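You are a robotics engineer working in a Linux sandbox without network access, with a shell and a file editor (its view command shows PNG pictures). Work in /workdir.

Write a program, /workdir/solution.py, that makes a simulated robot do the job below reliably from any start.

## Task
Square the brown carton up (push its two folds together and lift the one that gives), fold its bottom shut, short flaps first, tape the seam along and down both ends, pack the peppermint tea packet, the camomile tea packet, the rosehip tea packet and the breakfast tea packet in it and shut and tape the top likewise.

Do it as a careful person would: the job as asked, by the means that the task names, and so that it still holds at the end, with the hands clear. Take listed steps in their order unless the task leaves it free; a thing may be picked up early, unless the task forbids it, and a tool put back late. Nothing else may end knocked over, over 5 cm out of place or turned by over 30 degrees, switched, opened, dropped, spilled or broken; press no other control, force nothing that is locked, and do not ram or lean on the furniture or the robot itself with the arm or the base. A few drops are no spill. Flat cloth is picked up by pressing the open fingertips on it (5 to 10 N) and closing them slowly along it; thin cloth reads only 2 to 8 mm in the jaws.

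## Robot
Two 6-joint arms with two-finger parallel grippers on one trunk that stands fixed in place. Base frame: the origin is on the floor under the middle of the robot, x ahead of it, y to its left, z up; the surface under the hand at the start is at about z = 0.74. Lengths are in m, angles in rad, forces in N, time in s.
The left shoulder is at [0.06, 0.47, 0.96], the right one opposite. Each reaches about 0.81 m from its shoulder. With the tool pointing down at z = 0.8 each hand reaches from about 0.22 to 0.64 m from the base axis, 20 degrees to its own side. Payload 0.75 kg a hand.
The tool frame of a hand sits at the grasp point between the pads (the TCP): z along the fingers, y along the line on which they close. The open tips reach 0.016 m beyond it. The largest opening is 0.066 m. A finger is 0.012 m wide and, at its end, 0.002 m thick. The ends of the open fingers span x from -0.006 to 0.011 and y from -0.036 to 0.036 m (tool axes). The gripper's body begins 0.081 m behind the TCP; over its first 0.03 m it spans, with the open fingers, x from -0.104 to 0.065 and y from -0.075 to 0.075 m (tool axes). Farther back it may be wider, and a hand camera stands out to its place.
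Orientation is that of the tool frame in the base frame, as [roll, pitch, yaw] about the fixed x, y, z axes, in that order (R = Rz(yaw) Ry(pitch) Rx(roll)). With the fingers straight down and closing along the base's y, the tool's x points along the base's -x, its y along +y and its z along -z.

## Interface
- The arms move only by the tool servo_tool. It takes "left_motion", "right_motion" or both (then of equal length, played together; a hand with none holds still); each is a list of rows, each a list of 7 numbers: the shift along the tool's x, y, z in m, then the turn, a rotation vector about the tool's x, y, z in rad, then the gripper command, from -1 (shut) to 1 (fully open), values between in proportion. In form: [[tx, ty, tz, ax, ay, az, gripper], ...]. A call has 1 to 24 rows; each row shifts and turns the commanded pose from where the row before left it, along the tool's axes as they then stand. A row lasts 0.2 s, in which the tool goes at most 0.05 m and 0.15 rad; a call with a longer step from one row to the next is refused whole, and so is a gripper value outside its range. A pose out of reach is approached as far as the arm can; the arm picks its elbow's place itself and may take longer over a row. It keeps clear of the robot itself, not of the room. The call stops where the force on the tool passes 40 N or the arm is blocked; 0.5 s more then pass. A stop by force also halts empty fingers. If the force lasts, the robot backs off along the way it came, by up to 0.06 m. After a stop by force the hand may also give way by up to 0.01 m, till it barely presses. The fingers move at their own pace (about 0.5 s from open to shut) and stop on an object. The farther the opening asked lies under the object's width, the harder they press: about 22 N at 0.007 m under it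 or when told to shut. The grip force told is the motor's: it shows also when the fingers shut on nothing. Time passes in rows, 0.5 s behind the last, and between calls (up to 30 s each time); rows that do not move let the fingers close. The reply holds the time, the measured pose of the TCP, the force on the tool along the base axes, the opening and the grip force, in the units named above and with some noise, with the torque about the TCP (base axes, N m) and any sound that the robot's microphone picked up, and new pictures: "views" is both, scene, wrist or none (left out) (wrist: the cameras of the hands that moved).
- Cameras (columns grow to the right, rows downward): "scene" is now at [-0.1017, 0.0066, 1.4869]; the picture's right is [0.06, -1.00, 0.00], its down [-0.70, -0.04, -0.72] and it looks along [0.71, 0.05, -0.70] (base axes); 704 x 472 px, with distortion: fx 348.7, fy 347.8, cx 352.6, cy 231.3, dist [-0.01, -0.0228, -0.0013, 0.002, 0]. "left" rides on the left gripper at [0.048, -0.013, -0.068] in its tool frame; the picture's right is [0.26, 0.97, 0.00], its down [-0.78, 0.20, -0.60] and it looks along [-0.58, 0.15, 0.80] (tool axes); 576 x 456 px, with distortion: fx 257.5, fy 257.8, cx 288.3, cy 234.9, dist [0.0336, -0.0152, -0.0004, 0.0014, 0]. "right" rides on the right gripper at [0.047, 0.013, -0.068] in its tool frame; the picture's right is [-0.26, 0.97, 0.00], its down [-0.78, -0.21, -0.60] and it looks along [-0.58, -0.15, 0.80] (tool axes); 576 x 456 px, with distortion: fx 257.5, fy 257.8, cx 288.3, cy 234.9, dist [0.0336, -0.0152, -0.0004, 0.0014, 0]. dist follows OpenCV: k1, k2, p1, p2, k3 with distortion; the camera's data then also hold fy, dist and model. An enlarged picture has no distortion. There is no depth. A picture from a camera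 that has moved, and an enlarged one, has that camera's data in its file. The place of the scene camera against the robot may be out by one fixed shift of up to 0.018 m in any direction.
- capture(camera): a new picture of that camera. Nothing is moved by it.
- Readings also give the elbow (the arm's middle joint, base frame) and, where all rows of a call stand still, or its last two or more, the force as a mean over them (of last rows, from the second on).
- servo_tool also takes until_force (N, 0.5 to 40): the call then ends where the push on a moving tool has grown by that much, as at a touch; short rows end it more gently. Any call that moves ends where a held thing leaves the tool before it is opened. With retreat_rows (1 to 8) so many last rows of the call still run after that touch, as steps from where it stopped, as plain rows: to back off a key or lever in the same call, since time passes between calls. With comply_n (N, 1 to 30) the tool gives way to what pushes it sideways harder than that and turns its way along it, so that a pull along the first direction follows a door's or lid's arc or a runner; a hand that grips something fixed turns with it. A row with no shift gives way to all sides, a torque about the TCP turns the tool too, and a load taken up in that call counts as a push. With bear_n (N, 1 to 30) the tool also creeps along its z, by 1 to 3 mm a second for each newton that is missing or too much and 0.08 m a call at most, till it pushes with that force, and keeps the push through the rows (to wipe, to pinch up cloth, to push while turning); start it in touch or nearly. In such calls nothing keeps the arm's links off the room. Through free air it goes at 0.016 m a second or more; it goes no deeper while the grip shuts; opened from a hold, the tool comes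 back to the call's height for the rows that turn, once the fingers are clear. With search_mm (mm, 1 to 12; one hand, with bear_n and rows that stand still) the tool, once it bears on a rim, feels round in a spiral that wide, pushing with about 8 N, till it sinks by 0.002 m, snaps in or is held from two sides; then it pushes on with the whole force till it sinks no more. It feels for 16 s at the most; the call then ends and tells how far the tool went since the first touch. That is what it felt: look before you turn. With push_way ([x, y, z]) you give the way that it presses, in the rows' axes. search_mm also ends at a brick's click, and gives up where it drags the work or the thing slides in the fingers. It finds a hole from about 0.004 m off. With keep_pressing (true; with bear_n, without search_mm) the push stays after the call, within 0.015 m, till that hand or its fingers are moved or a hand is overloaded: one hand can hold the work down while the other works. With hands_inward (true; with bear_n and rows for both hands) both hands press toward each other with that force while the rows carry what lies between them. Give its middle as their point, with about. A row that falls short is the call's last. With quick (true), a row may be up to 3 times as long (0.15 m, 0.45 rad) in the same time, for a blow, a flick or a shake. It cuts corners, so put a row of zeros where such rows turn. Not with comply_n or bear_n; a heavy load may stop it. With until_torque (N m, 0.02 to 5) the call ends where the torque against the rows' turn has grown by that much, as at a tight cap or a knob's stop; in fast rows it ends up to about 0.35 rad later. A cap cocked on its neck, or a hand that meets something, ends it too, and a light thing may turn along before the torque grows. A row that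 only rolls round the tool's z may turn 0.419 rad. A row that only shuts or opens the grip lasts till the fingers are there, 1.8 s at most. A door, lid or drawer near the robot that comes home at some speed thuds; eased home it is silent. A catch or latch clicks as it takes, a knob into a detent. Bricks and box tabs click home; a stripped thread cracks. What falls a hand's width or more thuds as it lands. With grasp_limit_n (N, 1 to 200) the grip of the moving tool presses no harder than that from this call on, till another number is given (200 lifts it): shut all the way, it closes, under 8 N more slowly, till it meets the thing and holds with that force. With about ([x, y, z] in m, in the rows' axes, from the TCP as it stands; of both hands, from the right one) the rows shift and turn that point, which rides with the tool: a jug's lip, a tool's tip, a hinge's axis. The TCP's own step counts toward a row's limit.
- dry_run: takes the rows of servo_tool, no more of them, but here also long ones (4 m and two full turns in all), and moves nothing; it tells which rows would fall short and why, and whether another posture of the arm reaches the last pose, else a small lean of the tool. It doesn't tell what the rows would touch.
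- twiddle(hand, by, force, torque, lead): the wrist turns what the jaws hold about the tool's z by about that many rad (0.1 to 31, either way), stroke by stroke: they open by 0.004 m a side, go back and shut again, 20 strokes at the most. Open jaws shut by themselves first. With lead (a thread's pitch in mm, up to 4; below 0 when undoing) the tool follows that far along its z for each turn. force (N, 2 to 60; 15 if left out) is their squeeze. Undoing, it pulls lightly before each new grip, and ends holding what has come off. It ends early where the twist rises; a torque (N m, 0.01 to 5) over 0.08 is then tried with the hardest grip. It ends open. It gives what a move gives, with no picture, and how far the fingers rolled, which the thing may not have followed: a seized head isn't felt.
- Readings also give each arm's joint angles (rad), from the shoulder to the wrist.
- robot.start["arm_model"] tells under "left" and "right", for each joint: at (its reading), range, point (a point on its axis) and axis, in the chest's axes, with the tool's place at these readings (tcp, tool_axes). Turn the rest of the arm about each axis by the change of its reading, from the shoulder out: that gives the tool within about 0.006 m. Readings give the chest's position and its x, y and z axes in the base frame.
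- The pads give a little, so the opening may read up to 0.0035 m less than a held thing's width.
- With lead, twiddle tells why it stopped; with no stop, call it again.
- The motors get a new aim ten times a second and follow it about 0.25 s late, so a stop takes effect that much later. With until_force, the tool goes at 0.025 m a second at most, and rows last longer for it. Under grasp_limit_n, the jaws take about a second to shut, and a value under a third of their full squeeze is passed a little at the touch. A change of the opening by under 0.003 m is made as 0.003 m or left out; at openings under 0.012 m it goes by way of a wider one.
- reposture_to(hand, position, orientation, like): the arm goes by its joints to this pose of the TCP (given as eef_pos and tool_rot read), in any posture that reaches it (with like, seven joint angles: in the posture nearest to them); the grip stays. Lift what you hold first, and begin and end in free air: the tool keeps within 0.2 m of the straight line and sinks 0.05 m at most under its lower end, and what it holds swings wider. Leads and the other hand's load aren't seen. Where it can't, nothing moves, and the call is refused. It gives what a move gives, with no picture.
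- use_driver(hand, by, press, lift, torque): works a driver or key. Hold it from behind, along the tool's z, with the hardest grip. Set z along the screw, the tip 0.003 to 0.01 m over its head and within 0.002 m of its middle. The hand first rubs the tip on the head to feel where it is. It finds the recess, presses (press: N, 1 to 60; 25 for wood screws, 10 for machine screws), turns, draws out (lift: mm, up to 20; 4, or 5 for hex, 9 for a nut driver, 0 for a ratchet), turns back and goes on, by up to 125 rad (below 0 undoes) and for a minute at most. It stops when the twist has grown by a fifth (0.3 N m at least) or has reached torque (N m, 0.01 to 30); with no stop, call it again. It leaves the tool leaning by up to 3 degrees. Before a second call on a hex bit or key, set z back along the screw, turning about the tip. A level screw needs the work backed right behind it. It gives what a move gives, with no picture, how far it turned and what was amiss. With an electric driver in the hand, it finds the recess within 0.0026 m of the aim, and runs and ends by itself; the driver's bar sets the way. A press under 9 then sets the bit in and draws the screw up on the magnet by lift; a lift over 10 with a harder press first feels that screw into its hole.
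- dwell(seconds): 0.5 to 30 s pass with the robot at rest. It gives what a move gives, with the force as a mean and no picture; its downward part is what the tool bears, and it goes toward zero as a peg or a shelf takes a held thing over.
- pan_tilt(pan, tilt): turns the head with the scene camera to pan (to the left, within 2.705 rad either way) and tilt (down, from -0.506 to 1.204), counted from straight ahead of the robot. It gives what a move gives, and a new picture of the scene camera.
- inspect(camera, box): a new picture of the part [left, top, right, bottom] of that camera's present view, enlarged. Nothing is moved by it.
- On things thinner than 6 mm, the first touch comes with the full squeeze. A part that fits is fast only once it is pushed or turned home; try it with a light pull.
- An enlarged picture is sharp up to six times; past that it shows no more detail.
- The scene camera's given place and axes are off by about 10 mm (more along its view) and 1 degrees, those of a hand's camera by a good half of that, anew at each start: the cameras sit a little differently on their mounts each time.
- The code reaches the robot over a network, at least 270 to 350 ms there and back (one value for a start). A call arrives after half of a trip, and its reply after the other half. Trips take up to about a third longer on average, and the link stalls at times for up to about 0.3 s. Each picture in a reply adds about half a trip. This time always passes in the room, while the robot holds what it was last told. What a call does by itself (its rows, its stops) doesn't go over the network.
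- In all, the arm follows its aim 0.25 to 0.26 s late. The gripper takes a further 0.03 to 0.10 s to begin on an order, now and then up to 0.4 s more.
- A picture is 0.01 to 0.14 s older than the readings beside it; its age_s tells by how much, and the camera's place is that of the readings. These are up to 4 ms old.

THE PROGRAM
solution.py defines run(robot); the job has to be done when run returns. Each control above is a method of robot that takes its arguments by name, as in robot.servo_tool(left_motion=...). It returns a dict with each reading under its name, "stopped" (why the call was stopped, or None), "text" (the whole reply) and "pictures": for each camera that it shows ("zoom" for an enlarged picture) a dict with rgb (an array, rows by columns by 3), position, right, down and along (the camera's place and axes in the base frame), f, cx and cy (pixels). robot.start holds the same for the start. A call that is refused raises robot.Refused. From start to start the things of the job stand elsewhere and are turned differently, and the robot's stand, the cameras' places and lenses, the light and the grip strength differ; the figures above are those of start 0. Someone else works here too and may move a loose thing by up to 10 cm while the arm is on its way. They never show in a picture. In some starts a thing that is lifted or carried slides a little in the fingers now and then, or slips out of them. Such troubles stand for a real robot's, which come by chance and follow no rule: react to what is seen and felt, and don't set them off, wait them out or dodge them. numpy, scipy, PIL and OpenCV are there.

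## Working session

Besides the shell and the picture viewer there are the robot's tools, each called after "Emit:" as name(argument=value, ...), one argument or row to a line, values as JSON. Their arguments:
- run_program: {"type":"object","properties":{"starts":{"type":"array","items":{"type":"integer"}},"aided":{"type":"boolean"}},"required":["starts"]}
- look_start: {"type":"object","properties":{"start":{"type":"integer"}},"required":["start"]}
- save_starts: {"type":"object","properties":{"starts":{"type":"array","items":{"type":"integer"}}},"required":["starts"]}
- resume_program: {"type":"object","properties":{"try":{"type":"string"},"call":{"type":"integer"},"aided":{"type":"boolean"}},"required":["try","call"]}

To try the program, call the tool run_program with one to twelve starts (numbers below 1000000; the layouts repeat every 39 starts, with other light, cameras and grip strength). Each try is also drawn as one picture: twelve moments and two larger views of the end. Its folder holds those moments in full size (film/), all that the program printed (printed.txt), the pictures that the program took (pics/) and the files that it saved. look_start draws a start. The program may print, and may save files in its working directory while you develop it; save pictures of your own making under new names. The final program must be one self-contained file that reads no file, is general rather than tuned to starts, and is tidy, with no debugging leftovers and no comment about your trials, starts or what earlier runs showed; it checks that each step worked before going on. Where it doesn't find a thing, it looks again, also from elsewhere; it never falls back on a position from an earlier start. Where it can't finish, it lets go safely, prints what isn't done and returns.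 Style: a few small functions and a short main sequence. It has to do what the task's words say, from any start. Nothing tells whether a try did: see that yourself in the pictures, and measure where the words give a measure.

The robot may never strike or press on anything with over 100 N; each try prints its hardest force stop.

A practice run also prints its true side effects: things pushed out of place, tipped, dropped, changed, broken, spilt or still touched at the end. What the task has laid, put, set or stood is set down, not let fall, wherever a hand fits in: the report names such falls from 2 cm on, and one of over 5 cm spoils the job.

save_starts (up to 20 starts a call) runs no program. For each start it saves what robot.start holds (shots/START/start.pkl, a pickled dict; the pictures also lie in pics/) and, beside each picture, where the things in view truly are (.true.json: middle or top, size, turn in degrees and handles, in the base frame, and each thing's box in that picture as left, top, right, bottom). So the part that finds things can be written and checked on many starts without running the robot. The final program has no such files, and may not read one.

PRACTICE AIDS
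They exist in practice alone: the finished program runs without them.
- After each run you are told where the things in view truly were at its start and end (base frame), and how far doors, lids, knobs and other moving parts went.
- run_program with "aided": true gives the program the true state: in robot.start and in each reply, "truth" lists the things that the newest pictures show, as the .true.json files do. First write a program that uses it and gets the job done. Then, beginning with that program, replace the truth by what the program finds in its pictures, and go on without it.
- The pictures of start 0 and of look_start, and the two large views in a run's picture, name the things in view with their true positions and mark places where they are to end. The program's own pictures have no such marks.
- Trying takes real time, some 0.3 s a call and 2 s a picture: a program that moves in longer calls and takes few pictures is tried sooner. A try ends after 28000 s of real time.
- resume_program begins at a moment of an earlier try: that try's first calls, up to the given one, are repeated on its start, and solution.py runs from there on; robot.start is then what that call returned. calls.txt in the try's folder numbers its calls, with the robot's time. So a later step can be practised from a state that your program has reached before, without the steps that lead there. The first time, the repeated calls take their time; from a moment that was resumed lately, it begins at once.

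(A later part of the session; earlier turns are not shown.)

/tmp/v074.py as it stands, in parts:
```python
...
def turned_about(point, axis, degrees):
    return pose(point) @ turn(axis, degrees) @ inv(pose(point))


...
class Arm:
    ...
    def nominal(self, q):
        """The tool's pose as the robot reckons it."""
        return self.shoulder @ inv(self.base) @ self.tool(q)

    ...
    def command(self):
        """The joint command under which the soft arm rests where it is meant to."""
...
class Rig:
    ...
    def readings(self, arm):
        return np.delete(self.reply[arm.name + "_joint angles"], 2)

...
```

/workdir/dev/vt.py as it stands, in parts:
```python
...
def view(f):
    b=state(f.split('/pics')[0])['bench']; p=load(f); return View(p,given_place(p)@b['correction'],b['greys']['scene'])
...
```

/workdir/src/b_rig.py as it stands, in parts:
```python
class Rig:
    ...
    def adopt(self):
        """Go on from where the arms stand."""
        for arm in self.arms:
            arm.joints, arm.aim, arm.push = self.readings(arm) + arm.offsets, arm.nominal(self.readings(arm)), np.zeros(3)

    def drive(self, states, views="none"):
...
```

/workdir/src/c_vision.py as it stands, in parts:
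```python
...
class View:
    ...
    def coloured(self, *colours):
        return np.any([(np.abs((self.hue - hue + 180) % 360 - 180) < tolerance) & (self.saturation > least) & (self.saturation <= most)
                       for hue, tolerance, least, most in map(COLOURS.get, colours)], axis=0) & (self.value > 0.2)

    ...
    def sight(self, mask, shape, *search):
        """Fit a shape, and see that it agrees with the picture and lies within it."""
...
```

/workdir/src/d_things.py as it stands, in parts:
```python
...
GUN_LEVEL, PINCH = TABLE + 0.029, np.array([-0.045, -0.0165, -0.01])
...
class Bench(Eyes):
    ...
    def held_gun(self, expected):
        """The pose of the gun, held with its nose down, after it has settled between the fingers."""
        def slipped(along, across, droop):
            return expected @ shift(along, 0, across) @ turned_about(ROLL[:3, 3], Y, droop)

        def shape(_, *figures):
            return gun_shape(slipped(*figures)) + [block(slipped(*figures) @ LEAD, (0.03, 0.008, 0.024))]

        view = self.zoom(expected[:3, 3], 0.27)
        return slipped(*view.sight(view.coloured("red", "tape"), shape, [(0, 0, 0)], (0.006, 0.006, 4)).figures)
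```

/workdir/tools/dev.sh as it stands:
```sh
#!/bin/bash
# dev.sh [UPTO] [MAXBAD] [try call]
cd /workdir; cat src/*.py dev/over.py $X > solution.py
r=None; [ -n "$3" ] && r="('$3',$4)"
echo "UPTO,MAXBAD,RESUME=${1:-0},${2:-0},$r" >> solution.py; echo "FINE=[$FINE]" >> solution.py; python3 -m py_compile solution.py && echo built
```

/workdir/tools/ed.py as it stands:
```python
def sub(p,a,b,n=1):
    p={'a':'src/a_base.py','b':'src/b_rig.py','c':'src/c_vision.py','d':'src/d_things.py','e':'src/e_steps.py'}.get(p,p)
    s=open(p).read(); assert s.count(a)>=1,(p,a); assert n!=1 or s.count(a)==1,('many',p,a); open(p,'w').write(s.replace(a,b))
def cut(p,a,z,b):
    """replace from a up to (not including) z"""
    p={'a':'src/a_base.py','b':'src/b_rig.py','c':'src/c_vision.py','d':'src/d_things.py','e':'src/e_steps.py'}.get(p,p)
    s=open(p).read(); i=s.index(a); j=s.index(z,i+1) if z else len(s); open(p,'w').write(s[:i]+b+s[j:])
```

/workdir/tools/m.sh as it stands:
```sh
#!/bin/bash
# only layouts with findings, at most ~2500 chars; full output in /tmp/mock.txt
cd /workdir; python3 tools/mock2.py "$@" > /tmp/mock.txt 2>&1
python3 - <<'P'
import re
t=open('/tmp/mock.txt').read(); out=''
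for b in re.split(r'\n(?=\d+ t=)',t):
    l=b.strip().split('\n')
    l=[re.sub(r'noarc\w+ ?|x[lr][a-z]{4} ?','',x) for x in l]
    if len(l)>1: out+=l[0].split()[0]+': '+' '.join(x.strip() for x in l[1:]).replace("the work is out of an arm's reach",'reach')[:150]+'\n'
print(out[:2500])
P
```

```bash
cd /workdir && cat dev/over.py; grep -h -A6 "held gun" runs/074_start113/log.txt | cut -c1-200 | head -40
```

```text
# ---- development only
import pickle, os, sys, time, builtins, traceback
_LOG=open('log.txt','a'); D=dict(n=0,T={},new={},step='',k=0)
def log(*a): _LOG.write(' '.join(map(str,a))+'\n'); _LOG.flush()
def print(*a): log('PRINT',*a); builtins.print(*a)
np.set_printoptions(precision=3,suppress=True,linewidth=200)
def mm(v): return ','.join(f'{x*1000:.0f}' for x in v)
def pz(T): return f'{mm(T[:2,3])},{yaw_of(T):.0f}'
def line():
    return '/'.join(f'{f.lineno}' for f in traceback.extract_stack() if f.filename==Rig.go.__code__.co_filename and survey.__code__.co_firstlineno<f.lineno<log.__code__.co_firstlineno and f.name not in('persist','run','seal'))
_call=Rig.call
def call(s,control,**k):
    D['n']+=1; real=s.robot
    class Spy:
        Refused=real.Refused
        def __getattr__(_,c):
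            def f(**k):
                r=getattr(real,c)(**k)
                if r.get('truth'): D['new']={t['name']:t for t in r['truth']}; D['T'].update(D['new'])
                extra=[l for l in r['text'].split('\n') if l and not l.startswith(('t:','left_','right_','stops so far','chest','head','left joints','right joints'))]
                if extra and c in('servo_tool','reposture_to') and k.get('views','none')=='none': log(f"   [{D['n']}] >>",[e[:200] for e in extra])
                return r
            return f
    s.robot=Spy()
    try: return _call(s,control,**k)
    finally: s.robot=real
Rig.call=call
def boxtruth():
    c=D['new'].get('brown carton')
    return (f"box {mm(c['centre'])},{c.get('yaw')},t{c.get('tilt')} " if c else '')+' '.join(''.join(w[0] for w in n.split()[2:4])+f"{t['now']:.0f}" for n,t in sorted(D['new'].items()) if 'now' in t and abs(t['now'])>1.5)
_move=Rig.move
FINE=(); ROWS=0
def move(s,paths,*a,**k):
    n=len(next(iter(paths.values()))[a[0] if a else slice(None)])
    if D['k'] in FINE and n>1:
        for i in range(n): move(s,{x:list(g)[a[0] if a else slice(None)][i:i+1] for x,g in paths.items()},**(k if i==n-1 else dict(k,tolerance=1)))
        return
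    if ROWS and k.get('speed')==.03 and k.get('tolerance')==.025:
        out=[]
        for g in paths[s.right]:
            r=s.rips; _move(s,{s.right:[g]},speed=.03,tolerance=1); out.append(roller(s)+'R'*(s.rips-r))
        log('ROLL',*out)
        paths={s.right:paths[s.right][-1:]}
    try: return _move(s,paths,*a,**k)
    finally:
        b=boxtruth(); log(f"[{D['n']}] L{line()}",*[f"{x.name[0]}:{mm(s.where(x)[:3,3])} e={mm(s.miss(x))} w={s.width(x)*1000:.0f} F={mm(np.array(s.reply[x.name+'_contact_force'])/1000)}" for x in paths],'' if b==D.get('b') else '| '+b); D['b']=b
Rig.move=move
_sweep=Rig.sweep
def sweep(s,post,*a,**k):
    cross=[x.name for x,q in post.items() if q[4]*x.joints[4]<0]
    try: return _sweep(s,post,*a,**k)
    finally:
        for x,q in post.items():
            d=s.readings(x)+x.offsets-q
            if np.abs(d).max()>.06: log(f"[{D['n']}] L{line()} SWEEP {x.name} cross={x.name in cross} dq={d} to {q}")
Rig.sweep=sweep
def spy(name,true):
    old=getattr(Bench,name)
    def f(s,*a):
        r=old(s,*a); T=r[0] if isinstance(r,tuple) else r; t=D['new'].get(true(*a)) if true else None
        log(f"[{D['n']}] see {name} {a if name=='packet' else ''} {pz(T)} {r[1] if isinstance(r,tuple) else ''}",f"true {mm(t['centre'][:2])},{t.get('yaw')}" if t else '',boxtruth() if 'carton' in name else '')
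        return r
    setattr(Bench,name,f)
spy('lying_carton',None); spy('carton',None); spy('packet',lambda n:n+' packet'); spy('gun',lambda:'red tape gun')
_hg=Bench.held_gun
def hg(s,e):
    W=_hg(s,e); v=to_six(inv(e)@W); t=D['new'].get('red tape gun')
    log(f"[{D['n']}] held gun",mm(v[:3]),np.degrees(v[3:]).round(1),t and ('true c',mm(apply(inv(W),t['centre'])),'h',mm(apply(inv(W),t['handles'][0])-(-.0935,-.0165,0)))); return W
Bench.held_gun=hg
_seek=Bench.seek
_sight=View.sight
def sight(s,mask,shape,*search):
    fit=s.fit(mask,shape,*search); s.fit=lambda *a:fit; ok='bad'
    try: r=_sight(s,mask,shape,*search); ok='ok'; return r
    finally:
        del s.fit; im=np.clip(s.rgb*128,0,255).astype(np.uint8).copy(); solids=shape(fit[0],*fit[1]); ins=s.outline(solids)>0; m=mask>0
        for P in solids: cv2.polylines(im,[cv2.convexHull((s.pixels(P)*16).astype(np.int32))],True,(0,255,255),1,cv2.LINE_AA,4)
        cv2.imwrite(f"fit{D['n']:03d}_{ok}.jpg",im[...,::-1])
        if ok=='bad' and ins.any(): log(f"[{D['n']}] BAD sight {fit} in={m[ins].mean():.2f} plain={(s.plain&~m)[ins].mean():.2f} ring={m[grown(ins,8)&~grown(ins,3)].mean():.2f} edge={ins.sum()-ins[1:-1,1:-1].sum()}")
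View.sight=sight
def confirm(s,name,old=Bench.confirm):
    z=s.zoom
    def zoom(*a):
        v=z(*a); t=s.seen[name]; c=v.coloured('any')&(v.value>.35); q=v.share(v.plain,t.marks),v.share(c,t.margin),v.share(c,t.marks)
        if max(q[:2])>.03: log(f"[{D['n']}] confirm {name[:3]}",*(f'{x*100:.0f}' for x in q))
        return v
    s.zoom=zoom
    try: return old(s,name)
    finally: del s.zoom
Bench.confirm=confirm
_persist=persist
class Done(BaseException): pass
def persist(rig,arms,step,*a):
    if sys._getframe(1).f_code.co_name!='run': return _persist(rig,arms,step,*a)
    bench=a[1]; D['k']+=1
    if RESUME:
        st=pickle.load(open(f'/workdir/runs/{RESUME[0]}/st{RESUME[1]}.pkl','rb'))
        if D['k']<st['k']: return
        if D['k']==st['k']:
            D['n']=RESUME[1]; bench.__dict__.update(st['bench']); bench.seen={k:Sighting(*(*v,v[-1])[:5]) for k,v in bench.seen.items()}
            v=View.__new__(View); v.__dict__.update(bench.backdrop[0] if bench.backdrop else bench.of_scene(bench.scene).__dict__); bench.backdrop=v,bench.backdrop[1] if bench.backdrop else v.plain&False
            for arm,d in zip(rig.arms,st['arms']): arm.__dict__.update(d)
    pickle.dump(dict(k=D['k'],arms=[dict(x.__dict__,ways_back=[]) for x in rig.arms],bench={**{k:v for k,v in bench.__dict__.items() if k!='rig'},'backdrop':bench.backdrop and ({k:getattr(bench.backdrop[0],k) for k in('place','lens','distortion')},bench.backdrop[1]),'seen':{k:tuple(v) for k,v in bench.seen.items()}}),open(f"st{D['n']}.pkl",'wb'))
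    log(f"=== {D['k']} {step.__name__} {a[2:]} call {D['n']} t={rig.reply['t']}")
    if D['k']==UPTO: raise Done
    def once(*a):
        try: return step(*a)
        except Trouble:
            log('TROUBLE at',[f.lineno for f in traceback.extract_tb(sys.exc_info()[2])]); D['bad']=D.get('bad',0)+1
            if D['bad']>MAXBAD: bench.zoom(np.array([.4,-.1,.8]),.45); log(repr(sys.exc_info()[1])); raise Done
            raise
    once.__name__=step.__name__
    return _persist(rig,arms,once,*a)
_run=run
def run(robot):
    if RESUME: robot.start['pictures']=pickle.load(open('/workdir/shots/0/start.pkl','rb'))['pictures']
    try: _run(robot)
    except Done: pass
    except Exception: log(traceback.format_exc()); raise
    log('END',D['n'])
_hand=Bench.hand
def hand(s,arm): D['v']=_hand(s,arm); return D['v']
Bench.hand=hand
def packed_along(view,B,*names,old=packed_along):
    r=old(view,B,*names); log(f"[{D['n']}] inside {[n[:3] for n in names]} {len(r)}",mm([min(r),max(r)]) if r else '',*(f"{n[:3]}:{mm(apply(inv(B),t['centre']))},t{t.get('tilt')}" for n,t in D['new'].items() if 'packet' in n and abs(apply(inv(B),t['centre'])[1])<.08 and len(names)==1 and len(r)>5)); return r
def shows_tape(view,B,places,contrast,old=shows_tape):
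    px=view.pixels(apply(B,np.array(places)[:,None]+np.outer((-0.01,0.01,-0.046,0.046),Y))); c=cv2.remap(cv2.blur(view.rgb,(7,7)),px.astype(np.float32),None,1)+.02
    q=np.linalg.norm(np.log(c[:,:2].mean(1)/c[:,2:].mean(1)),axis=1); r=old(view,B,places,contrast)
    log(f"[{D['n']}] TAPE",'seam' if len(q)>3 else 'far' if places[0][0]>0 else 'near',r,*(f'{v*100:.0f}' for v in q)); return r
def truegun(rig):
    t=D['new'].get('red tape gun'); W=rig.where(rig.right)@inv(ROLLER)
    c,h=np.array(t['centre']),np.array(t['handles'][0]); a=W[:3,:3]@unit((.0935,.0165,0)); b=unit(c-h)
    return pose(c,Rotation.from_rotvec(np.cross(a,b)).as_matrix()@W[:3,:3])
def truebox():
    c=D['T']['brown carton']; m=np.array(c['centre'])-.076*heading((c['yaw']+90)%180); return standing(m[0],m[1],(c['yaw']+90)%180-90,ON_FLAPS if c['centre'][2]>.83 else UPRIGHT)
def roller(rig):
    if 'red tape gun' not in D['new']: return '?'
    P=inv(truebox())@truegun(rig)@ROLLER; return f"({mm(P[:3,3])} t{np.degrees(np.arctan2(P[0,0],-P[2,0])):.0f} w{rig.width(rig.right)*1000:.1f})"
def mark(rig,bench,k):
    pickle.dump(dict(k=k,arms=[dict(x.__dict__,ways_back=[]) for x in rig.arms],bench={**{k:v for k,v in bench.__dict__.items() if k!='rig'},'backdrop':bench.backdrop and ({k:getattr(bench.backdrop[0],k) for k in('place','lens','distortion')},bench.backdrop[1]),'seen':{k:tuple(v) for k,v in bench.seen.items()}}),open(f"st{D['n']}.pkl",'wb')); log('MARK',D['n'])
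def roll(rig,B,*rows,old=roll):
    r=rig.rips
    try: return old(rig,B,*rows)
    finally: log('ROLLED',rows[-1],roller(rig)+'R'*(rig.rips-r))
[196] held gun -8,0,7 [-0.  -5.3 -0. ] ('true c', '-0,-1,8', 'h', '0,-2,7')
   [198] >> ['heard: rip']
   [199] >> ['heard: rip']
[199] L1327/1320/1243 r:476,-202,939 e=-1,-1,-4 w=22 F=3,1,-6 | box 422,-64,864,141.0,t90 bb89 bw93 fb87 lb90 rb90 rw87
ROLLED (-0.13, 0.028, 0, 1) (131,5,29 t-0 w21.8)RR
   [200] >> ['heard: rip, rip, rip']
[200] L1327/1320/1243 r:397,-137,928 e=-4,4,2 w=22 F=5,4,5 | box 423,-64,864,141.0,t90 bb89 bw93 fb89 lb90 rb90 rw87
--
[257] held gun -8,0,7 [-0.  -6.8  0. ] ('true c', '1,-3,7', 'h', '0,-3,6')
   [259] >> ['heard: rip']
   [260] >> ['heard: rip']
[260] L1327/1320/1243 r:478,-191,938 e=-0,0,-4 w=22 F=2,1,-7 | box 413,-61,864,145.0,t90 bb90 bt2 bw93 fb89 lb90 rb90 rw87
ROLLED (-0.13, 0.028, 0, 1) (129,3,28 t-0 w21.8)RR
   [261] >> ['heard: rip, rip, rip']
[261] L1327/1320/1243 r:392,-132,929 e=-6,5,3 w=22 F=4,2,5 | box 413,-61,864,145.0,t90 bb90 bt2 bw92 fb89 lb90 rb90 rw88
--
[473] held gun -11,0,10 [  0.  -10.1   0. ] ('true c', '1,-2,7', 'h', '1,-3,7')
   [475] >> ['heard: rip, snap, rip']
   [476] >> ['heard: rip']
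[476] L1327/1320/1243 r:474,-197,867 e=-1,-0,-3 w=22 F=1,-0,-8 
ROLLED (-0.13, 0.028, 0, 1) (130,14,31 t-1 w21.8)RRR
   [477] >> ['heard: rip, rip']
[477] L1327/1320/1243 r:392,-138,853 e=-5,1,-1 w=22 F=5,2,4 | box 413,-63,791,-37.0,t90 bb90 bt90 bw92 fb89 ft90 lb90 lt90 lw88 rt90
```

```bash
cd /workdir && python3 - <<'P'
exec(open('tools/ed.py').read())
sub('b','''            arm.joints, arm.aim, arm.push = self.readings(arm) + arm.offsets, arm.nominal(self.readings(arm)), np.zeros(3)
''','''            arm.joints, arm.push = self.readings(arm) + arm.offsets, np.zeros(3)
            arm.aim = arm.nominal(arm.command())
''')
sub('d','''        """The pose of the gun, held with its nose down, after it has settled between the fingers."""''','''        """The pose of the gun, held with its nose down, less the third of its droop that goes once the roller bears."""''')
sub('d','''        return slipped(*view.sight(view.coloured("red", "tape"), shape, [(0, 0, 0)], (0.006, 0.006, 4)).figures)
''','''        figures = view.sight(view.coloured("red", "tape"), shape, [(0, 0, 0)], (0.006, 0.006, 4)).figures
        return slipped(*figures) @ turned_about(PINCH, Y, -figures[2] / 3)
''')
P
time tools/m.sh; nproc
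```

```text
2
real	2m6.952s
user	4m8.240s
sys	0m0.161s
```

```bash
cd /workdir && tools/dev.sh 0 9 && cp solution.py /tmp/v075.py
```

```text
built
```

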